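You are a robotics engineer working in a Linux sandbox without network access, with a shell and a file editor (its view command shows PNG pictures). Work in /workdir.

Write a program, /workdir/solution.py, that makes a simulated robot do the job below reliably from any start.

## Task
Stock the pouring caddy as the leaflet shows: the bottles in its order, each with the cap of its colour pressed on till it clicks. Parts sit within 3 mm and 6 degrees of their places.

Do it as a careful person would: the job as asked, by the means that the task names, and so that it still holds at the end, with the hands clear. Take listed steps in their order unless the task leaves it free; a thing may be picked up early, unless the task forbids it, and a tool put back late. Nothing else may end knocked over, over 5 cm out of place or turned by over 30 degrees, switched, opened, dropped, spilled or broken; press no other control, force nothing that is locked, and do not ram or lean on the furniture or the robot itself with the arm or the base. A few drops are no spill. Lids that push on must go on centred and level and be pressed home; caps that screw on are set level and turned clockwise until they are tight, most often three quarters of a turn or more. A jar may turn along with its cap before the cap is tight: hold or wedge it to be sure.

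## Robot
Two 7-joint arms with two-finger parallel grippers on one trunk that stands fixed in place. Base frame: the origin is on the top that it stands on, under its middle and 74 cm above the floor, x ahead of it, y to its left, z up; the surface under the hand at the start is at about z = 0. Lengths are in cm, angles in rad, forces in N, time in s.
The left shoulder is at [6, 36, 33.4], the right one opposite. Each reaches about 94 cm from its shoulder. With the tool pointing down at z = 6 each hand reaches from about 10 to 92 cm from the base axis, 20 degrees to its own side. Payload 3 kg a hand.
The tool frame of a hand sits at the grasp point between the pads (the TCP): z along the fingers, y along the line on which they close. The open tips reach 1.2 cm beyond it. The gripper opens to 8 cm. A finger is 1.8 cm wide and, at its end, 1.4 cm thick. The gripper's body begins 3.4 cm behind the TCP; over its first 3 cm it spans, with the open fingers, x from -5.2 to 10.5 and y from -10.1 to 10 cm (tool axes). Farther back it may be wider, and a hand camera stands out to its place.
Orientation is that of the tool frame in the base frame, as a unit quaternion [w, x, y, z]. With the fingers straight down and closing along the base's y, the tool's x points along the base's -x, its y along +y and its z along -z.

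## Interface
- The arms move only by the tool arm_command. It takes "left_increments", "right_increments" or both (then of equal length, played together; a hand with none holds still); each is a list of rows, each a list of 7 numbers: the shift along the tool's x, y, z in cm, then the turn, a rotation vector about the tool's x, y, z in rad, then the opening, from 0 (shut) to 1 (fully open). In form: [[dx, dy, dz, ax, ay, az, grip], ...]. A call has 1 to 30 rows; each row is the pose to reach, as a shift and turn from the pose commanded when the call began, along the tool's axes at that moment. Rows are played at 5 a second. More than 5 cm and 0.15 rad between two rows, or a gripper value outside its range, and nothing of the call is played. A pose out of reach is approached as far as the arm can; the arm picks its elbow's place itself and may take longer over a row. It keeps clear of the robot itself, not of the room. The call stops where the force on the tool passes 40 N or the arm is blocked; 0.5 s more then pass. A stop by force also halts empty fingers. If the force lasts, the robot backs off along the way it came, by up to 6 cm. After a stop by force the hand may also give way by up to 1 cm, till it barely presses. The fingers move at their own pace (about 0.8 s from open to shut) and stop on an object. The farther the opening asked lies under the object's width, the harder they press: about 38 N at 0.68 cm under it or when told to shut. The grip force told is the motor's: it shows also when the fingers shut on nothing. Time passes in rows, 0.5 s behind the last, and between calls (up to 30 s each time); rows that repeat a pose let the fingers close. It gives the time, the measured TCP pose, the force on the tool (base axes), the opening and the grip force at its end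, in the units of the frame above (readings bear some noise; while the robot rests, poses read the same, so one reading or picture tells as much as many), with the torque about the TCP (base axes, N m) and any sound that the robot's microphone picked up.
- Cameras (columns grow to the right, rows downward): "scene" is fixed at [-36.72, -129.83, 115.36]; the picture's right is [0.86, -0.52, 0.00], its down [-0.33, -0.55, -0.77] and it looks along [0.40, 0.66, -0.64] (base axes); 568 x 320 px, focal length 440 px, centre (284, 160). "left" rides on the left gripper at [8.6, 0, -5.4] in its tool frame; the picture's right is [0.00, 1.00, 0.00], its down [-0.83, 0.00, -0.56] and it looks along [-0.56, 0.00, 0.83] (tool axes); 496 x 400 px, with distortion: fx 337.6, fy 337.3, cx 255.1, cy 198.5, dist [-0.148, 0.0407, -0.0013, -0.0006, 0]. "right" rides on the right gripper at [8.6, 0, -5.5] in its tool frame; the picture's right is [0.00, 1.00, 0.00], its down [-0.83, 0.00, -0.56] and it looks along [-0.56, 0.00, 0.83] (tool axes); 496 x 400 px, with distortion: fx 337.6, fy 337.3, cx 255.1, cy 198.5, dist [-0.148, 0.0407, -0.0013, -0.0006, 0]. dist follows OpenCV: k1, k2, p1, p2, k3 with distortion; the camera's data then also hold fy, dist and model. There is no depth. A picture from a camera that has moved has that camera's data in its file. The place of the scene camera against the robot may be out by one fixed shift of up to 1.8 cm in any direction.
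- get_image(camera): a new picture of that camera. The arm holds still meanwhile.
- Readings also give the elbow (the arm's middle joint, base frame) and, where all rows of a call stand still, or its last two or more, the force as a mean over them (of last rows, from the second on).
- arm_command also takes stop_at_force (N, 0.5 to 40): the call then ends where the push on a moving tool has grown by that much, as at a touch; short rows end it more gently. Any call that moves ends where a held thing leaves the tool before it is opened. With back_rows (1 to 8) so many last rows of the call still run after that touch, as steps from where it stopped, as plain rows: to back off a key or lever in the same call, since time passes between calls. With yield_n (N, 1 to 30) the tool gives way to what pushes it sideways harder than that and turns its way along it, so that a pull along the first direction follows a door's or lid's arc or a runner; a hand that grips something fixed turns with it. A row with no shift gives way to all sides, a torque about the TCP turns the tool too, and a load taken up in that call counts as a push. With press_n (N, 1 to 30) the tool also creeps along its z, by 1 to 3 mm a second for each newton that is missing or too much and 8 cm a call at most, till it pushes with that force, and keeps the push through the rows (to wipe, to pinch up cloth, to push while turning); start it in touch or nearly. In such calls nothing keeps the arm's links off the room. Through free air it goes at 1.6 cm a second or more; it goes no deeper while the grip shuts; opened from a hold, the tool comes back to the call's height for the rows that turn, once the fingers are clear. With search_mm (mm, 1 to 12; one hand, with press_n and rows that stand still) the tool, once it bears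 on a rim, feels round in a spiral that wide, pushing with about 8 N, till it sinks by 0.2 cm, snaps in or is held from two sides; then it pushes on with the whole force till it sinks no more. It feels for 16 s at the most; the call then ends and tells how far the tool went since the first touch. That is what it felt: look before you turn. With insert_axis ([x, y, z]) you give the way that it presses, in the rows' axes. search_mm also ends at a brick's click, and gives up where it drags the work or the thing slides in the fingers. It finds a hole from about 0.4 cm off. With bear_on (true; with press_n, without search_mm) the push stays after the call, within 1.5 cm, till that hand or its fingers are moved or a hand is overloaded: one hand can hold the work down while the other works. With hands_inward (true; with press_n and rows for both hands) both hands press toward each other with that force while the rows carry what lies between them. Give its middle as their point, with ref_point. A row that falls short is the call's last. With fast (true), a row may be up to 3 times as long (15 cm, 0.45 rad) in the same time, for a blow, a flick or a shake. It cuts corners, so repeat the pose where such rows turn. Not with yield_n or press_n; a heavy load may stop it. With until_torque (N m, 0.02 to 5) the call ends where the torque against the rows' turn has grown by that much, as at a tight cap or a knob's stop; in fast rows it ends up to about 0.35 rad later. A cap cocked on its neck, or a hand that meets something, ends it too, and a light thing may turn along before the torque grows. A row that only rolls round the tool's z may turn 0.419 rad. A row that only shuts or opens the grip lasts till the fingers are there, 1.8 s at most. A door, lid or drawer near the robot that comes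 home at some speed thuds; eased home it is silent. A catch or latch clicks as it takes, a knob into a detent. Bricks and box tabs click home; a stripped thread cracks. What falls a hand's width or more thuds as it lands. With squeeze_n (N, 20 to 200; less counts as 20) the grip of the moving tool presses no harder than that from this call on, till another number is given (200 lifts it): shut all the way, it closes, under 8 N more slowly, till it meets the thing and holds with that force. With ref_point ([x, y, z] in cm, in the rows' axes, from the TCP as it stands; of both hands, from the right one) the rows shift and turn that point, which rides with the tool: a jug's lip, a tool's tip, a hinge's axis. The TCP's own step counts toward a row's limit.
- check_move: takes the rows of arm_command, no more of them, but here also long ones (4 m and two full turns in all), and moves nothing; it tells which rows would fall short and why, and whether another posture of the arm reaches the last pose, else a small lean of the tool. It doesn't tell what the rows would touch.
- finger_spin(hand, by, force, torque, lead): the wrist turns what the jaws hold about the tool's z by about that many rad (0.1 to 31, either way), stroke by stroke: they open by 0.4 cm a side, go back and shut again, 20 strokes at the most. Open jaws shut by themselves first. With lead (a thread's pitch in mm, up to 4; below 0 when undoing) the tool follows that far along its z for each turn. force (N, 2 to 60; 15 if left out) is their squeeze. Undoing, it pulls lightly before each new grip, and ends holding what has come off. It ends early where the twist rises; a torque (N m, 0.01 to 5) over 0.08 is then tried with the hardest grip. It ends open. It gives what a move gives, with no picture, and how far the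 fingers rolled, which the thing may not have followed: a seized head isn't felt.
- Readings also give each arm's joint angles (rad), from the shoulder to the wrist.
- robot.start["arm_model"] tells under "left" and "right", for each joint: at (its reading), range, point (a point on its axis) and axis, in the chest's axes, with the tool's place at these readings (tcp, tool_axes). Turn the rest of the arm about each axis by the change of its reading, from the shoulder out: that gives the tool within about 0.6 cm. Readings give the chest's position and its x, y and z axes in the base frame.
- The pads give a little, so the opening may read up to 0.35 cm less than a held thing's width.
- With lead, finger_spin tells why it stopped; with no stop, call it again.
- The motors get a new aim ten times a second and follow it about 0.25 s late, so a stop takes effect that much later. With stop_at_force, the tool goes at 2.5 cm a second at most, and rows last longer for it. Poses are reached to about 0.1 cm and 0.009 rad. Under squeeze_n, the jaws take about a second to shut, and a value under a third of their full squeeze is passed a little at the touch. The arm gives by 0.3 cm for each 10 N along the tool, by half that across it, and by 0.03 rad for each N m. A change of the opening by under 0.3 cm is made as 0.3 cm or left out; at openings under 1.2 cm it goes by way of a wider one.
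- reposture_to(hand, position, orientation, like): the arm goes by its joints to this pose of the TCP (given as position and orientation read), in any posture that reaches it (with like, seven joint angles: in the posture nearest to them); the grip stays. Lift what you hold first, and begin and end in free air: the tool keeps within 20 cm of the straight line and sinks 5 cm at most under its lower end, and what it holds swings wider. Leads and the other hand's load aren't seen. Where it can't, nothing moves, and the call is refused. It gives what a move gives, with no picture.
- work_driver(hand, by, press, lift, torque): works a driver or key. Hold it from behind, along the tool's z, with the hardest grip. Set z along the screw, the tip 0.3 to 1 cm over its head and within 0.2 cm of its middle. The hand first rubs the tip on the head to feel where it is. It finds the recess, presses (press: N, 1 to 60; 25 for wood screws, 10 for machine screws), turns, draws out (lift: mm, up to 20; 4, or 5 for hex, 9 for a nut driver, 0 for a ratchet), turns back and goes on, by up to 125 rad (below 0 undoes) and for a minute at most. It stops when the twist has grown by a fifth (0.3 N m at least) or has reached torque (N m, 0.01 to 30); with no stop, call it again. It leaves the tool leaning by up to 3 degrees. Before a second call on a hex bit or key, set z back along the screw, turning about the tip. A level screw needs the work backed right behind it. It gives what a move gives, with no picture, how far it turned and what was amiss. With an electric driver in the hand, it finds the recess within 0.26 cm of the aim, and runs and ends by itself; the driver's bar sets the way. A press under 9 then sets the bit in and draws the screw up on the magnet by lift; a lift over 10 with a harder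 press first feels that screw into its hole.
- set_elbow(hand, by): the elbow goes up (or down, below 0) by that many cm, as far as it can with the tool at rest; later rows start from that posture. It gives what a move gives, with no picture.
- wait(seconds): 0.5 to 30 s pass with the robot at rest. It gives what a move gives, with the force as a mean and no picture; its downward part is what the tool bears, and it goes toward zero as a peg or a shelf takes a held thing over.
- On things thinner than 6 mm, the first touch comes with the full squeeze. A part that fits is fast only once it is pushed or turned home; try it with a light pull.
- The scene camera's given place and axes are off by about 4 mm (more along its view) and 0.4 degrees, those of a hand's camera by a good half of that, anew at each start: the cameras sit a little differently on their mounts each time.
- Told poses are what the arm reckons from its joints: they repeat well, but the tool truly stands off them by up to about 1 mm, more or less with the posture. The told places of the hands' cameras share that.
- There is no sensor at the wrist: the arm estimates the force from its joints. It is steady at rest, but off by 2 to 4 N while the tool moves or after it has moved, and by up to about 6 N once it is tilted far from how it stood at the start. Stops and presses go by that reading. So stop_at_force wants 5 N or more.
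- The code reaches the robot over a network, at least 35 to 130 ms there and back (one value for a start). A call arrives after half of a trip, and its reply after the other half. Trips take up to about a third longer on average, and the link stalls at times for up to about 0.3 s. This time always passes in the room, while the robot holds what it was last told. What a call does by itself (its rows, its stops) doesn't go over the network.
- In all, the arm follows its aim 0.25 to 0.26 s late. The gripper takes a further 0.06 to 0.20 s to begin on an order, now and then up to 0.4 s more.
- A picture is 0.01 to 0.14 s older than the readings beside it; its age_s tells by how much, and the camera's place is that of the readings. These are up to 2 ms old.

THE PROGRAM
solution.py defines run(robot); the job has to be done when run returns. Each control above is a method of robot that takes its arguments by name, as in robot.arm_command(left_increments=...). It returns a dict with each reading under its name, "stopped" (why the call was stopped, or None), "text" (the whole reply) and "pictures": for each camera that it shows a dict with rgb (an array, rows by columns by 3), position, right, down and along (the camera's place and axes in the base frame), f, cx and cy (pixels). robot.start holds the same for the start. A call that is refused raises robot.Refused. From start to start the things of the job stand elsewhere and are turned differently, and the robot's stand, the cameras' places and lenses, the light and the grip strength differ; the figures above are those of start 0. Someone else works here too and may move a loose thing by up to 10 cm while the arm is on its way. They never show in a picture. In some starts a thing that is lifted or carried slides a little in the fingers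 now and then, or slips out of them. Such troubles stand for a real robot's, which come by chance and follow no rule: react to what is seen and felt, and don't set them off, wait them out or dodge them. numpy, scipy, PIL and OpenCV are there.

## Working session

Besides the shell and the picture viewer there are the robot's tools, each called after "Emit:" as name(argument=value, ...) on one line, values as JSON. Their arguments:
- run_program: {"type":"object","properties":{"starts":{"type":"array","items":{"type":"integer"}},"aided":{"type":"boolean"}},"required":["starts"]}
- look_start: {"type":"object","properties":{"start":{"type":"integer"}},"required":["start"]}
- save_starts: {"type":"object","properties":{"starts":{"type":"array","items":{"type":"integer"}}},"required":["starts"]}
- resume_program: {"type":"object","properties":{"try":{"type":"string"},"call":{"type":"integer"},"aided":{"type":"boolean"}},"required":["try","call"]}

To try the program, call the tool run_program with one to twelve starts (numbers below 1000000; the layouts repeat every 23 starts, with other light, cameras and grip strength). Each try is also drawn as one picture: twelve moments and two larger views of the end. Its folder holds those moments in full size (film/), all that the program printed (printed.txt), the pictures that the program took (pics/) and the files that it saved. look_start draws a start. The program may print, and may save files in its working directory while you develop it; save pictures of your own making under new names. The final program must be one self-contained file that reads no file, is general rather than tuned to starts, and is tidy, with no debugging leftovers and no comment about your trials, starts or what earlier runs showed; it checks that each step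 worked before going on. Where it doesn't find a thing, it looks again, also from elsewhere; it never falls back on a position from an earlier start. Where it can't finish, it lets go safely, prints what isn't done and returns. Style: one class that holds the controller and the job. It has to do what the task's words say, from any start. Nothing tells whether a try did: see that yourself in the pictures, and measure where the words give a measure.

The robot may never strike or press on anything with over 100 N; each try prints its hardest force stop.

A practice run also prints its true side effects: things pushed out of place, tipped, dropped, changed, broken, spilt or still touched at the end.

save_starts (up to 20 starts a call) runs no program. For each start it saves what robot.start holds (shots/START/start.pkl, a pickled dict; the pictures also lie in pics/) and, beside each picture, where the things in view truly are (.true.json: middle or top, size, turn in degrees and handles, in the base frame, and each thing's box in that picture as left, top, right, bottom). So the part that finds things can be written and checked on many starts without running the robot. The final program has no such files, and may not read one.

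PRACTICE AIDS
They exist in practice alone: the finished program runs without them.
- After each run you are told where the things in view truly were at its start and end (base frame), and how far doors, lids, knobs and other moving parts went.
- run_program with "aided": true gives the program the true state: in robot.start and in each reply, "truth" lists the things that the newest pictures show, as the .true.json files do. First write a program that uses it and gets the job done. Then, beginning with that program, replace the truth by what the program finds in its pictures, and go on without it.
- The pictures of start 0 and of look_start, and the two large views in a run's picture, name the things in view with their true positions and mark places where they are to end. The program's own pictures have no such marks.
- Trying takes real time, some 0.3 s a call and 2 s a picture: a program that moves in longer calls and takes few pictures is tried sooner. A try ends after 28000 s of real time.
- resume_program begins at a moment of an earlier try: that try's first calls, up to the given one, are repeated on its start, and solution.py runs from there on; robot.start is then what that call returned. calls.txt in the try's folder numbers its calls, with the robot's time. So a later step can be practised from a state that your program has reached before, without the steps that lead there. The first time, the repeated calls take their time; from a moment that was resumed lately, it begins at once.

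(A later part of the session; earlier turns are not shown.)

```bash
cd /workdir && cat src/00* src/10* src/20* src/30* 2>/dev/null
```

```text
"""Stocks the pouring caddy as its leaflet shows.

Lengths are in cm, angles in rad, forces in N. A pose is a 4 x 4 matrix. The file has four
layers: rigid motions and solids, the arms' geometry, the kit's shapes with the vision that
fits them to pictures, and the class that drives the robot through the job.
"""
import heapq
import itertools
from collections import namedtuple
from contextlib import suppress
from dataclasses import dataclass, field, replace
from functools import cached_property

import cv2
import numpy as np
from scipy import ndimage
from scipy.spatial.transform import Rotation

# ------------------------------------------------------------------ rigid motions and solids

UP = np.array([0.0, 0.0, 1.0])


def shift(x=0.0, y=0.0, z=0.0):
    pose = np.eye(4)
    pose[:3, 3] = x, y, z
    return pose


def shifts(vectors):
    """The poses of an array of shifts."""
    poses = np.tile(np.eye(4), np.shape(vectors)[:-1] + (1, 1))
    poses[..., :3, 3] = vectors
    return poses


def turn(axis, angle):
    """A turn about "x", "y" or "z"; an array of angles gives an array of poses."""
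    i, j = {"x": (1, 2), "y": (2, 0), "z": (0, 1)}[axis]
    pose = np.tile(np.eye(4), np.shape(angle) + (1, 1))
    pose[..., i, i] = pose[..., j, j] = np.cos(angle)
    pose[..., j, i] = np.sin(angle)
    pose[..., i, j] = -np.sin(angle)
    return pose


def motion(six):
    """The pose of a shift and a rotation vector."""
    pose = shift(*six[:3])
    pose[:3, :3] = cv2.Rodrigues(np.array(six[3:], float))[0]
    return pose


def six_of(pose):
    return np.r_[pose[:3, 3], Rotation.from_matrix(pose[:3, :3]).as_rotvec()]


def inverse(pose):
    return np.linalg.inv(pose)


def carry(pose, points):
    """Points moved by a pose, or by each of an array of poses."""
    return np.asarray(points, float) @ np.swapaxes(pose[..., :3, :3], -1, -2) + pose[..., None, :3, 3]


def norm(vectors):
    return np.linalg.norm(vectors, axis=-1)


def unit(vectors):
    return vectors / np.maximum(norm(vectors), 1e-9)[..., None]


def around(count):
    return np.arange(count) * 2 * np.pi / count


def heading(vector):
    return np.arctan2(vector[1], vector[0])


def lean(pose):
    """The angle between a pose's z and the vertical."""
    return np.arccos(np.clip(pose[..., 2, 2], -1, 1))


# A box, or a cylinder about its z, grown all round by pad.
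Solid = namedtuple("Solid", "pose half round pad", defaults=(False, 0.0))


def box(low, high, pose=np.eye(4)):
    low, high = np.array(low, float), np.array(high, float)
    return Solid(pose @ shift(*(low + high) / 2), (high - low) / 2)


def drum(radius, low, high, pose=np.eye(4)):
    return box((-radius, -radius, low), (radius, radius, high), pose)._replace(round=True)


def floor_at(level):
    return box((-200, -200, -50), (200, 200, level))


def balls(spheres):
    return [Solid(shift(*sphere[:3]), np.zeros(3), False, sphere[3]) for sphere in spheres]


def sphere_gap(centres, radii, others, other_radii):
    """For each row the least gap between two sets of spheres."""
    squares = (centres ** 2).sum(2)[:, :, None] + (others ** 2).sum(2)[:, None] - 2 * centres @ np.swapaxes(others, 1, 2)
    return (np.sqrt(np.abs(squares)) - radii[:, None] - other_radii).min((1, 2), initial=Solids.FAR)


class Solids:
    """A set of solids that answers distance and line-of-sight questions."""
    FAR = 5.0

    def __init__(self, solids):
        poses, self.half, self.round, self.pad = (np.array(column) for column in zip(*solids))
        self.axes, self.middle = poses[:, :3, :3], poses[:, :3, 3]
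        self.bound = norm(self.half) + self.pad

    def room(self, centres, radii):
        """The least gap to the solids, up to FAR, for each row of spheres."""
        points = centres.reshape(-1, 3)
        radii = np.broadcast_to(radii, centres.shape[:-1]).ravel()
        apart = (points ** 2).sum(1)[:, None] + (self.middle ** 2).sum(1) - 2 * points @ self.middle.T
        i, j = np.nonzero(apart < (radii[:, None] + self.bound + self.FAR) ** 2)
        local = np.abs(np.einsum("nab,na->nb", self.axes[j], points[i] - self.middle[j]))
        out = local - self.half[j]
        is_round = self.round[j]
        out[is_round, 0] = norm(local[is_round, :2]) - self.half[j[is_round], 0]
        out[is_round, 1] = -99.0
        gaps = norm(np.maximum(out, 0)) + np.minimum(out.max(1), 0) - self.pad[j] - radii[i]
        least = np.full(len(centres), self.FAR)
        np.minimum.at(least, i // centres.shape[1], gaps)
        return least

    def hide(self, eye, points, grow=0.0):
        """Which points the solids hide from the eye."""
        rays = points - eye
        to_middle = self.middle - eye
        along = np.clip(rays @ to_middle.T / (rays ** 2).sum(1)[:, None], 0, 1)
        miss = (to_middle ** 2).sum(1) - 2 * along * (rays @ to_middle.T) + along ** 2 * (rays ** 2).sum(1)[:, None]
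        i, j = np.nonzero(miss < (self.bound + grow) ** 2)
        start = np.einsum("nab,na->nb", self.axes[j], -to_middle[j])
        way = np.einsum("nab,na->nb", self.axes[j], rays[i]) + 1e-9
        half = self.half[j] + (self.pad[j] + grow)[:, None]
        ends = np.sort([(-half - start) / way, (half - start) / way], axis=0)
        enter, leave = np.maximum(ends[0].max(1), 0), np.minimum(ends[1].min(1), 1)
        nearest = np.clip(-(start * way)[:, :2].sum(1) / (way[:, :2] ** 2).sum(1), enter, leave)
        off_axis = norm(start[:, :2] + nearest[:, None] * way[:, :2])
        hit = (enter < leave) & (~self.round[j] | (off_axis < half[:, 0]))
        return np.bincount(i[hit], minlength=len(points)) > 0


# ---------------------------------------------------------------------------------- the arms

HANDS = ("left", "right")
OTHER = {"left": "right", "right": "left"}
ARM_FOOT = {"left": shift(6, 36, 0.1), "right": shift(6, -36, 0.1)}
# Each link's frame in that of the link before, and how joint readings map to their turns.
LINK_STEPS = [shift(*offset) @ turn("x", twist * np.pi / 2) for offset, twist in (
    ((0, 0, 33.3), 0), ((0, 0, 0), -1), ((0, -31.6, 0), 1), ((8.25, 0, 0), 1),
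    ((-8.25, 38.4, 0), -1), ((0, 0, 0), 1), ((8.8, 0, 0), 1))]
JOINT_SIGN = {"left": np.array([-1, 1, -1, -1, -1, -1, -1]), "right": np.array([1, 1, 1, -1, 1, -1, 1])}
JOINT_ZERO = {"left": np.pi * np.array([0, 0, 0, 0, 0, 1, -0.25]), "right": np.pi * np.array([0, 0, 0, 0, 0, 1, 0.25])}
TOOL_STEP = {"left": shift(z=20.72) @ turn("z", 1.25 * np.pi), "right": shift(z=20.72) @ turn("z", 0.75 * np.pi)}
JOINT_LOW = np.array([-2.86, -1.72, -2.86, 0.45, -2.86, -0.57, -3.64])
JOINT_HIGH = np.array([2.86, 1.72, 2.86, 3.03, 2.86, 2.45, 2.07])
# Out of the way, pointing sideways, with the shoulder's housing set along x or along y.
PARKS = np.array([[-1.3, -0.1, 0, 1.9, 0, 1.3, -0.8], [0, -0.2, -1.4, 1.9, 0, 1.3, -0.8]])
DOWN = turn("y", np.pi)
CAMERA = shift(8.57, 0, -5.54) @ turn("y", -0.5974) @ turn("z", np.pi / 2)
FULL_GAP = 8.0


def beads(start, end, radius, count):
    return [(*point, radius) for point in np.linspace(start, end, count)]


LINK_SPHERES = {
    1: [(0, 0, -15.9, 5.5), (0, 0, -11.2, 4.9), (0, -1.1, -6.4, 4.8), (0, -3.2, -2.1, 5.7), (0, -8, 1.5, 5.7), (0, -3, 0, 5.6)],
    2: [(0, -1.7, 7.5, 6.1), (0, -3.4, 4.4, 6.0), (0, -7, 1.9, 5.8)] + beads((0, -11, 0), (0, -19, 0), 5.8, 3),
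    3: beads((0, 0, -12), (0, 0, -8), 5.8, 2) + beads((3, 2, -4), (8.25, 6, 0), 5.8, 3),
    4: beads((0, 0, 6), (-5, 4, 2), 5.8, 3) + beads((-8.25, 8, 0), (-8.25, 12, 0), 5.8, 2),
    5: (beads((0, 0, -26), (0, 2, -20), 5.8, 3) + beads((0, 6, -16), (0, 6.3, -13), 4.2, 2)
        + beads((0, 6, -8.9), (0, 7.4, -4.6), 3.4, 2) + [(0, 4, 0, 5.1), (0, 8.1, 0.6, 4.8)]),
    6: [(-1.7, -1.2, 0.9, 5.2), (5, 0, 0, 5.3)] + beads((9, -2.9, 0), (8.4, 4.4, 0), 4.6, 3)}
HAND_SPHERES = np.array(
    beads((0, 0, -13.3), (0, 0, -16), 4.6, 2) + beads((0, -6.8, -12.7), (0, 6.8, -12.7), 2.2, 5)
    + [bead for z in (-5.8, -8.0, -10.0) for bead in beads((0, -8, z), (0, 8, z), 2.3, 9)]
    + [bead for x in (-1.1, 1.1) for bead in beads((x, -9.2, -4.45), (x, 9.2, -4.45), 1.05, 13)]
    + [bead for y in (-0.9, 0.9) for bead in beads((-4.3, y, -5.2), (-4.3, y, -7.4), 1.15, 3)]
    + beads((3.5, 0, -9.1), (7.2, 0, -7.6), 0.9, 3) + [(9.2, 0, -6.6, 2.1)])
FINGER_SPHERES = np.array(
    [(x, y, z, 0.48) for x in (-0.45, 0.45) for y in (0.48, 0.95) for z in (0.72, -0.05)]
    + [(x, y, z, r) for x in (-0.4, 0.4) for y, z, r in ((1.4, -1.0, 0.6), (1.9, -1.9, 0.7))] + [(0, 1.8, -2.8, 1.0)])
# The arms' feet and columns, and the camera mast between them.
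TRUNK = [solid for foot in ARM_FOOT.values() for solid in (
    drum(7.3, 0, 4, foot), drum(6.1, 0, 20, foot),
    box((-15.5, -9.5, 0), (1, 9.5, 1.5), foot), box((-14, -7.5, 0), (0, 7.5, 11), foot))] + [
    drum(4.9, 0, 8), box((-11, -2.8, 8), (7.5, 2.8, 11.2)), box((-45, -2.5, 11), (2.5, 2.5, 110))]
# The robot will not bring a hand or a link within this berth of its other links, or of a zone round each foot.
BERTH = 1.75
FOOT_ZONES = [drum(8.9, 0, 14.1, foot)._replace(pad=BERTH) for foot in ARM_FOOT.values()]


def link_frames(hand, postures):
    """For each posture the frames of the seven links (1 to 7) and of the tool (8)."""
    angles = np.atleast_2d(postures) * JOINT_SIGN[hand] + JOINT_ZERO[hand]
    turns = turn("z", angles)
    frames = [np.broadcast_to(ARM_FOOT[hand], (len(angles), 4, 4))]
    for joint, step in enumerate(LINK_STEPS):
        frames.append(frames[-1] @ step @ turns[:, joint])
    return np.stack(frames + [frames[-1] @ TOOL_STEP[hand]], axis=1)


def tool_at(hand, posture):
    return link_frames(hand, posture)[0, 8]


def link_spheres(frames, links):
    spheres = [np.array(LINK_SPHERES[link]) for link in links]
    centres = [carry(frames[:, link], own[:, :3]) for link, own in zip(links, spheres)]
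    return np.concatenate(centres, axis=1), np.concatenate(spheres)[:, 3]


def hand_spheres(gap):
    finger = FINGER_SPHERES + (0, gap / 2, 0, 0)
    return np.vstack([HAND_SPHERES, finger, finger * (1, -1, 1, 1)])


def arm_solids(hand, posture, with_hand=True):
    frames = link_frames(hand, posture)
    centres, radii = link_spheres(frames, LINK_SPHERES)
    gripper = [box((-5.3, -10.3, -18), (11, 10.3, 1.2), frames[0, 8])] if with_hand else []
    return balls(np.c_[centres[0], radii]) + gripper


def finger_solids(tool, gap):
    return [box(low, high, tool @ turn("z", side) @ shift(y=gap / 2)) for side in (0, np.pi) for low, high in (
        ((-0.9, 0, -0.55), (0.9, 1.4, 1.2)), ((-1, 0.7, -1.6), (1, 2.3, -0.55)), ((-1.05, 0, -3.4), (1.05, 2.7, -1.6)))]


def outer_room(frames, spheres, solids):
    """For each posture the gap from the arm, with a margin, and from the tool's spheres to the solids."""
    return np.minimum(solids.room(*link_spheres(frames, range(2, 7))) - 0.8, solids.room(carry(frames[:, 8], spheres[:, :3]), spheres[:, 3]))


def inner_room(frames, spheres, zones):
    """For each posture the gap beyond the berth from the arm to itself and to the zones; a load needs no berth."""
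    bare = len(HAND_SPHERES) + 2 * len(FINGER_SPHERES)
    (upper, upper_radii), (wrist, wrist_radii) = link_spheres(frames, (1, 2)), link_spheres(frames, (5, 6))
    gripper, radii = carry(frames[:, 8], spheres[:, :3]), spheres[:, 3] + BERTH * (np.arange(len(spheres)) < bare)
    far, far_radii = np.hstack([wrist[:, 3:], gripper]), np.r_[wrist_radii[3:] + BERTH, radii]
    return np.min([sphere_gap(far, far_radii, upper, upper_radii), sphere_gap(gripper[:, 7:], spheres[7:, 3], wrist[:, :5], wrist_radii[:5]),
                   zones.room(gripper[:, :bare], spheres[:bare, 3]), zones.room(*link_spheres(frames, range(3, 7)))], axis=0)


def arm_room(hand, postures, spheres, solids, zones=None):
    """For each posture the room to spare; that toward the robot's own berth counts double, since it does no harm to meet it."""
    frames = link_frames(hand, postures)
    return np.minimum(outer_room(frames, spheres, solids), 2 * inner_room(frames, spheres, zones) if zones else np.inf)


def limit_room(postures):
    return np.minimum(postures - JOINT_LOW, JOINT_HIGH - postures)


def solve_postures(hand, tools, steps=65):
    """The postures that reach each tool pose, sampled over the last joint: (postures, pose index)."""
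    last = np.linspace(-2.8, 2.8, steps)
    wrist = (tools @ inverse(TOOL_STEP[hand]))[:, None] @ inverse(LINK_STEPS[6] @ turn("z", last))
    index, last = np.repeat(np.arange(len(tools)), steps), np.tile(last, len(tools))
    wrist = wrist.reshape(-1, 4, 4)
    shoulder = np.einsum("nab,na->nb", wrist[:, :3, :3], (ARM_FOOT[hand] @ LINK_STEPS[0])[:3, 3] - wrist[:, :3, 3])
    upper, fore = np.hypot(31.6, 8.25), np.hypot(38.4, 8.25)
    with np.errstate(invalid="ignore"):
        elbow = (np.arccos((upper ** 2 + fore ** 2 - norm(shoulder) ** 2) / (2 * upper * fore))
                 - np.pi - np.arctan(8.25 / 31.6) - np.arctan(8.25 / 38.4))
        across = 8.25 - 8.25 * np.cos(elbow) - 31.6 * np.sin(elbow)
        along = 8.25 * np.sin(elbow) - 31.6 * np.cos(elbow) - 38.4
        roll = np.arcsin(shoulder[:, 2] / across)
    real = np.isfinite(roll)
    index, last, wrist, shoulder, elbow, across, along, roll = (
        values[real] for values in (index, last, wrist, shoulder, elbow, across, along, roll))
    found = []
    for fifth in (roll, np.pi - roll):
        sixth = np.arctan2(along, across * np.cos(fifth)) - np.arctan2(shoulder[:, 1], shoulder[:, 0])
        chain = LINK_STEPS[3] @ turn("z", elbow) @ LINK_STEPS[4] @ turn("z", fifth) @ LINK_STEPS[5] @ turn("z", sixth)
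        axes = wrist[:, :3, :3] @ np.swapaxes(chain[:, :3, :3], 1, 2)
        for side in (1, -1):
            found.append(np.c_[np.arctan2(side * axes[:, 1, 2], side * axes[:, 0, 2]), side * lean(axes),
                               np.arctan2(side * axes[:, 2, 1], -side * axes[:, 2, 0]), elbow, fifth, sixth, last])
    middle = (JOINT_LOW + JOINT_HIGH) / 2
    postures = ((np.vstack(found) - JOINT_ZERO[hand]) * JOINT_SIGN[hand] - middle + np.pi) % (2 * np.pi) - np.pi + middle
    allowed = limit_room(postures).min(1) > 0.04
    return postures[allowed], np.tile(index, 4)[allowed]


def posture_cost(postures, start):
    """Low for postures that are near the start, far from the limits and not contorted."""
    return (0.5 * np.abs(postures - start).max(-1) + 1.5 * np.exp(-limit_room(postures) / 0.12).sum(-1)
            + np.abs(postures) @ (0.05, 0.1, 0.25, 0, 0.15, 0, 0))


def follow(hand, postures, legs):
    """For each posture those through which the tool reaches its pose of each leg in turn, and how many legs it can follow."""
    path, sound = [], []
    for goals in legs:
        for _ in range(2):
            frames = link_frames(hand, postures)
            tools = frames[:, 8]
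            error = np.c_[(goals - tools)[:, :3, 3] / 100, np.cross(tools[:, :3, :3], goals[:, :3, :3], axis=1).sum(2) / 2]
            axes = frames[:, 1:8, :3, 2] * JOINT_SIGN[hand][:, None]
            levers = np.dstack([np.cross(axes, tools[:, None, :3, 3] - frames[:, 1:8, :3, 3]) / 100, axes])
            step = (levers @ np.linalg.solve(np.swapaxes(levers, 1, 2) @ levers + 1e-4 * np.eye(6), error[..., None]))[..., 0]
            postures = postures + step
        path.append(postures)
        sound.append((np.abs(step).max(1) < 0.02) & (limit_room(postures).min(1) > 0.03))
    return np.stack(path, axis=1), np.cumprod(sound, axis=0).sum(0)


# ----------------------------------------------------------------------------------- the kit

# A convex piece of a thing's outline. Its colour gates the search for its edges ("own" is the
# thing's colour); light is +1 or -1 if it is known to be lighter or darker than what is around it.
Part = namedtuple("Part", "points colour light", defaults=("own", 0))
# A way to hold a thing: the tool's pose in the thing's frame and the width between the pads.
# In a loose grip the thing may twist, so that is good only for taking it to a handier place.
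Grip = namedtuple("Grip", "pose width cost loose", defaults=(False,))
ROUND = 24
UPRIGHT, ON_SIDE, ON_FACE, ON_HEAD = np.eye(4), turn("y", -np.pi / 2), turn("x", np.pi / 2), turn("y", np.pi)
ACROSS = turn("z", np.pi / 2)


def lathe(*profile, at=(0, 0)):
    return np.array([(at[0] + r * np.cos(a), at[1] + r * np.sin(a), z) for r, z in profile for a in around(32)])


def block(width, depth, *heights, at=(0, 0)):
    return np.array([(at[0] + i * width / 2, at[1] + j * depth / 2, z) for i in (-1, 1) for j in (-1, 1) for z in heights])


def blade(*profile):
    """A 3 mm plate in the xz plane, from half widths and heights."""
    return np.array([(i * half, j * 0.15, z) for half, z in profile for i in (-1, 1) for j in (-1, 1)])


def grips(width, *ways, cost=0.0, frame=UPRIGHT):
    """Grips that close along y, from (tilt in degrees toward x, TCP x, TCP z), each with the camera on either side."""
    return [Grip(frame @ shift(x, 0, z) @ turn("y", np.radians(tilt)) @ DOWN @ turn("z", side), width, cost + min(abs(tilt) / 15, 3))
            for tilt, x, z in ways for side in (0, np.pi)]


def all_round(width, *spots, frame=UPRIGHT):
    """Grips on each of the spots (x, z), tilted from above to below."""
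    return grips(width, *((tilt, x, z) for tilt in range(0, 181, 15) for x, z in spots), cost=2, frame=frame)


def opening_for(grip):
    return max(grip.width + 0.9, 1.3)


def is_over_table(tools, grip):
    """In which of the tool poses the hand points downward and is clear of the table."""
    spheres = hand_spheres(opening_for(grip))
    return (tools[:, 2, 2] < -0.4) & ((carry(tools, spheres[:, :3])[..., 2] - spheres[:, 3]).min(1) > 0.05)


def with_load(spheres, thing, grip):
    own = thing.shape.spheres
    return np.vstack([spheres, np.c_[carry(inverse(grip.pose), own[:, :3]), own[:, 3]]])


@dataclass(frozen=True, eq=False)
class Shape:
    """A kind of thing, in a frame that stands on the middle of its foot as it does in the caddy."""
    name: str
    parts: list
    solids: list
    spins: int = 2       # Turns about z under which it looks the same.
    grips: list = ()
    lies: list = (UPRIGHT,)  # How it can rest on a table, the usual way first.
    entry: float = 2.1   # Height over its seat at which it starts to slide in.
    sure: float = 0.15   # Score from which a sighting of it counts.
    spares: list = ()    # More grips, for when it has fallen over or is hemmed in.
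    squeeze: int = 200
    corner: tuple = ()   # For sharp edges: x and y of the corner that goes in first, negated for a socket,
    cant: float = 0.5    # and how much lower than the far side that corner is held.

    @cached_property
    def points(self):
        return np.vstack([part.points for part in self.parts])

    @cached_property
    def middle(self):
        return (self.points.min(0) + self.points.max(0)) / 2

    @cached_property
    def radius(self):
        return norm(self.points - self.middle).max()

    @cached_property
    def clearing(self):
        """How far a hand goes straight up from it, or with it, before it may go sideways."""
        return max(self.entry, 1.8) + 0.8

    @cached_property
    def probes(self):
        """Points spread through its first part."""
        points = self.parts[0].points
        return points[np.random.default_rng(0).integers(len(points), size=(60, 3))].mean(1)

    @cached_property
    def turns(self):
        return turn("z", around(self.spins))

    @cached_property
    def spare_grips(self):
        """The spares in which the open hand is clear of the thing."""
        hands = [hand_spheres(opening_for(grip)) for grip in self.spares]
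        return [grip for grip, hand in zip(self.spares, hands) if Solids(self.solids).room(carry(grip.pose[None], hand[:, :3]), hand[:, 3]) > 0.2]

    @cached_property
    def ways_in(self):
        """For each corner that can lead: that corner, and the poses over the rim that edge it in.

        They are: canted above the opening, the corner dipped into it, the corner pressed against
        the opening's sides, upright, and centred.
        """
        ways = []
        for spin, side in itertools.product(self.turns[::max(self.spins // 12, 1)], (1, -1)):
            half = np.array([side * self.corner[0], self.corner[1], 0])
            corner, slope, outward = carry(spin, [half * np.sign(self.corner[0]), np.divide(
                self.cant / 2 * np.sign(self.corner[0]), half, out=np.zeros(3), where=half != 0), np.sign(half)])
            canted = shift(*corner) @ motion(np.r_[0, 0, 0, np.cross(UP, slope)]) @ shift(*-corner)
            steps = shifts([out * outward + height * UP for out, height in ((-0.25, 0.3), (-0.25, -0.3), (0.15, -0.3), (0.15, -0.55), (0, -0.75))])
            ways.append((corner, steps @ ([canted] * 3 + [UPRIGHT] * 2)))
        return ways

    @cached_property
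    def rests(self):
        """Its poses on a table, with its middle over the origin."""
        centred = [pose @ shift(*-self.middle) for pose in self.lies]
        return [shift(z=-carry(pose, self.points)[:, 2].min()) @ pose for pose in centred]

    def best_rest(self, grip):
        """The index of the first rest in which a hand with that grip is clear of the table."""
        return next((index for index, rest in enumerate(self.rests) if is_over_table(rest @ self.turns @ grip.pose, grip).any()), len(self.rests))

    @cached_property
    def spheres(self):
        half = self.points.max(0) - self.middle
        radius = half.min() if half.min() > 0.5 else 0.6
        spots = [np.linspace(radius - size, size - radius, int(np.ceil(size / radius - 0.1))) if size > 1.1 * radius else [0] for size in half]
        return np.array([(*self.middle + spot, 1.15 * radius + 0.1) for spot in itertools.product(*spots)])


ORDER = ("green", "red", "yellow", "purple", "orange", "blue")
DECK, FLOOR = 3.2, 1.1
WELLS = [(u, 4.2) for u in (-13.5, -8.1, -2.7, 2.7, 8.1, 13.5)]
POCKET, CUP_HOLE, STRAINER_HOLE, POST = (-11.8, -3.4), (-3.6, -3.4), (3.2, -3.4), (10.0, -3.4)
SLOTS = [(15.5, -1.6), (15.5, -5.2)]
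RIBS = (-1.3, 1.3)
RACK_SLOTS = [shift(u, 0, 0.5) @ turn("z", np.pi / 2) for u in (-7.5, -2.5, 2.5, 7.5)]

CADDY = Shape(
    "caddy",
    [Part(block(35.6, 15, 0, DECK), light=-1), Part(block(35.6, 15, DECK), None), Part(block(3.18, 3.18, 4.2, at=POST), None, 1),
     Part(block(7.94, 5.14, DECK, at=POCKET), None), *(Part(block(1.87, 0.42, DECK, at=at), None, -1) for at in SLOTS),
     *(Part(lathe((r, DECK), at=at), None) for at, r in [(CUP_HOLE, 1.96), (STRAINER_HOLE, 1.25)] + [(at, 1.85) for at in WELLS])],
    [box((-17.8, -7.5, 0), (17.8, 7.5, DECK)), box((-1.6, -1.6, DECK), (1.6, 1.6, 4.2), shift(*POST))], spins=1, sure=0.3)
LEAFLET = Shape("leaflet", [Part(block(15, 42, 0, at=(7.5, 0)))], [box((0, -21.5, 0), (13, 21.5, 30.5), turn("y", np.pi / 6))])
RACK = Shape("rack", [Part(block(19, 6, 2.5), None), Part(block(19, 6, 0, 2.5), None, -1)], [box((-9.5, -3, 0), (9.5, 3, 2.5))], spins=1)
BOTTLE = Shape(
    "bottle",
    [Part(lathe((1.7, 0), (1.8, 0.15), (1.8, 6.0), (1.65, 6.5), (1.2, 7.0))),
     Part(lathe((1.13, 7.0), (1.13, 8.0)), "white"), Part(lathe((0.48, 8.0), (0.2, 9.8)), "white")],
    [drum(1.8, 0, 6.4), drum(1.4, 6.4, 7), drum(1.13, 7, 8), drum(0.4, 8, 9.8)], ROUND,
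    grips(2.26, (0, 0, 8.25), (20, 0.2, 8.45), (35, 0.4, 8.5)) + grips(3.6, (45, 0.3, 5.5), cost=1), [UPRIGHT, ON_SIDE], sure=0.11,
    spares=grips(2.26, (50, 0.4, 8.4), (63, 0.4, 8.3), cost=2) + all_round(3.6, (0.3, 1.5), (0.3, 3.5), (0.3, 5.5)), squeeze=20)
CAP = Shape(
    "cap", [Part(lathe((0.85, 0), (0.85, 2.15), (0.65, 2.4)))], [drum(0.85, 0, 2.4)], ROUND,
    grips(1.7, (0, 0, 1.9), (45, 0.75, 1.55), (90, 0.5, 1.2), (135, 0.2, 0.9), (180, 0, 0.5)),
    [ON_SIDE, UPRIGHT, ON_HEAD], entry=1.8, sure=0.27)
SPLIT_CUP = Shape(
    "split cup", [Part(block(5, 7.8, 0, 5), None), Part(block(5, 7.8, 5), None, 1)],
    [box((-2.5, -3.9, 0), (2.5, 3.9, 0.3))] + [box(low, high, turn("z", side)) for side in (0, np.pi) for low, high in (
        ((2.2, -3.9, 0), (2.5, 3.9, 5)), ((-2.5, 3.6, 0), (2.5, 3.9, 5)))],
    grips=grips(0.3, (0, 0, 4.7), *((side * tilt, side * x, 4.9) for tilt, x in ((20, 0.4), (40, 0.8)) for side in (-1, 1)), frame=shift(y=3.75)),
    lies=[UPRIGHT, ON_SIDE, ON_FACE, ON_HEAD], sure=0.3, corner=(2.5, 3.9),
    spares=all_round(5, (0, 0.5), (0, 4.5), (2.9, 0.6), (2.9, 4.4), frame=ACROSS))
DIVIDER = Shape(
    "divider", [Part(blade((2.15, 0), (2.15, 4.9), (1.1, 6.6)))], [box((-2.15, -0.15, 0), (2.15, 0.15, 5.7)), box((-1.4, -0.15, 5.7), (1.4, 0.15, 6.6))],
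    grips=grips(0.3, (0, 0, 6.3)) + grips(0.3, (12, 2.2, 5.4), (18, 2.1, 5.6), (25, 2.0, 5.8), (35, 1.7, 6.1), cost=0.5),
    lies=[ON_FACE], entry=4.7, corner=(2.15, 0), spares=all_round(4.3, (1.2, 4.9), frame=ACROSS))
STIRRER = Shape(
    "stirrer", [Part(block(1.8, 0.3, 0, 11.5), None)], [box((-0.9, -0.15, 0), (0.9, 0.15, 11.5))],
    grips=grips(0.3, *((tilt, 0, 10.6) for tilt in (0, 20, 40, 60))) + grips(1.8, (0, 0, 10.6), (20, 0, 10.6), (40, 0, 10.6), cost=2, frame=ACROSS),
    lies=[ON_FACE], sure=0.3, corner=(0.9, 0), spares=all_round(1.8, (1.2, 10.6), (1.2, 6.5), (1.2, 0.9), frame=ACROSS))
CANVAS = Shape(
    "canvas", [Part(block(5, 5, 0, 1.8), light=-1)], [box((-2.5, -2.5, 0), (2.5, 2.5, 1.8))], 4,
    grips(5, (0, 0, 1.45), (0, 1.2, 1.7), (20, 0, 1.7), (20, 1.2, 1.7), (35, 0.8, 1.7), (50, 0.8, 1.7)), [UPRIGHT, ON_SIDE, ON_HEAD],
    entry=1.0, sure=0.25, corner=(-1.65, -1.65), cant=0.45, spares=all_round(5, (0, 0.3), (2.1, 0.3), (2.1, 1.5)), squeeze=30)
STRAINER = Shape(
    "strainer", [Part(lathe((2.4, 4.4), (2.4, 5.3))), Part(lathe((1.1, 0), (1.2, 0.2), (1.2, 2.4)))],
    [drum(1.2, 0, 2.6), drum(1.8, 2.6, 4.0), drum(2.4, 4.0, 5.3)], ROUND, grips(4.8, (0, 0, 5.1), (20, 0, 5.2), (35, 0, 5.2), (50, 0, 5.2)),
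    [UPRIGHT, turn("y", -1.29), ON_HEAD], spares=all_round(4.8, (0.2, 4.85)) + all_round(2.4, (0.2, 0.6)), squeeze=20)
MEASURING_CUP = Shape(
    "measuring cup", [Part(lathe((1.9, 0), (1.9, 4.8)))], [drum(1.9, 0, 4.8)], ROUND,
    grips(3.8, (0, 0, 4.4), (20, 0, 4.4), (35, 0, 4.4), (50, 0, 4.4)), [UPRIGHT, ON_SIDE, ON_HEAD],
    sure=0.2, corner=(1.9, 0), cant=0.7, spares=all_round(3.8, (0.3, 0.4), (0.3, 2.4), (0.3, 4.4)), squeeze=20)
PAD_PROFILE = [(0.947, -0.589)] + [(0.377 + 0.57 * np.cos(a), 0.566 + 0.57 * np.sin(a)) for a in np.linspace(0, np.pi / 2, 5)]
PADS = Shape("open pads", [Part(np.array([(i * x, side * y, z) for x, z in PAD_PROFILE for i in (-1, 1) for y in (4.04, 4.91)]), None, -1)
                           for side in (-1, 1)], [])


@dataclass(eq=False)
class Thing:
    shape: Shape
    colour: str
    pose: np.ndarray = None   # None while it is lost or in a hand.
    host: "Thing" = None      # What it belongs in or on,
    seat: np.ndarray = None   # and where, in that thing's frame.
    base: "Thing" = None      # What it is in or on now.

    def __str__(self):
        return f"{self.colour} {self.shape.name}"

    @property
    def middle(self):
        return carry(self.pose, [self.shape.middle])[0]

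    @property
    def probes(self):
        return carry(self.pose, self.shape.probes)

    @property
    def solids(self):
        return [solid._replace(pose=self.pose @ solid.pose) for solid in self.shape.solids]

    @property
    def goal(self):
        return self.host.pose @ self.seat


def stock_list(caddy):
    """The things that go into the caddy, in the order of the leaflet's steps."""
    def thing(shape, colour, host, at, height, angle=0.0):
        return Thing(shape, colour, None, host, shift(*at, height) @ turn("z", angle))

    bottles = [thing(BOTTLE, colour, caddy, well, FLOOR) for colour, well in zip(ORDER, WELLS)]
    cup = thing(SPLIT_CUP, "white", caddy, POCKET, FLOOR, np.pi / 2)
    return [*bottles, *(thing(CAP, bottle.colour, bottle, (0, 0), 8.0) for bottle in bottles),
            cup, *(thing(DIVIDER, "teal", cup, (0, rib), 0.3) for rib in RIBS),
            thing(CANVAS, "black", caddy, POST, DECK), thing(STRAINER, "pink", caddy, STRAINER_HOLE, FLOOR),
            thing(MEASURING_CUP, "sky", caddy, CUP_HOLE, FLOOR), *(thing(STIRRER, "birch", caddy, slot, FLOOR) for slot in SLOTS)]
```

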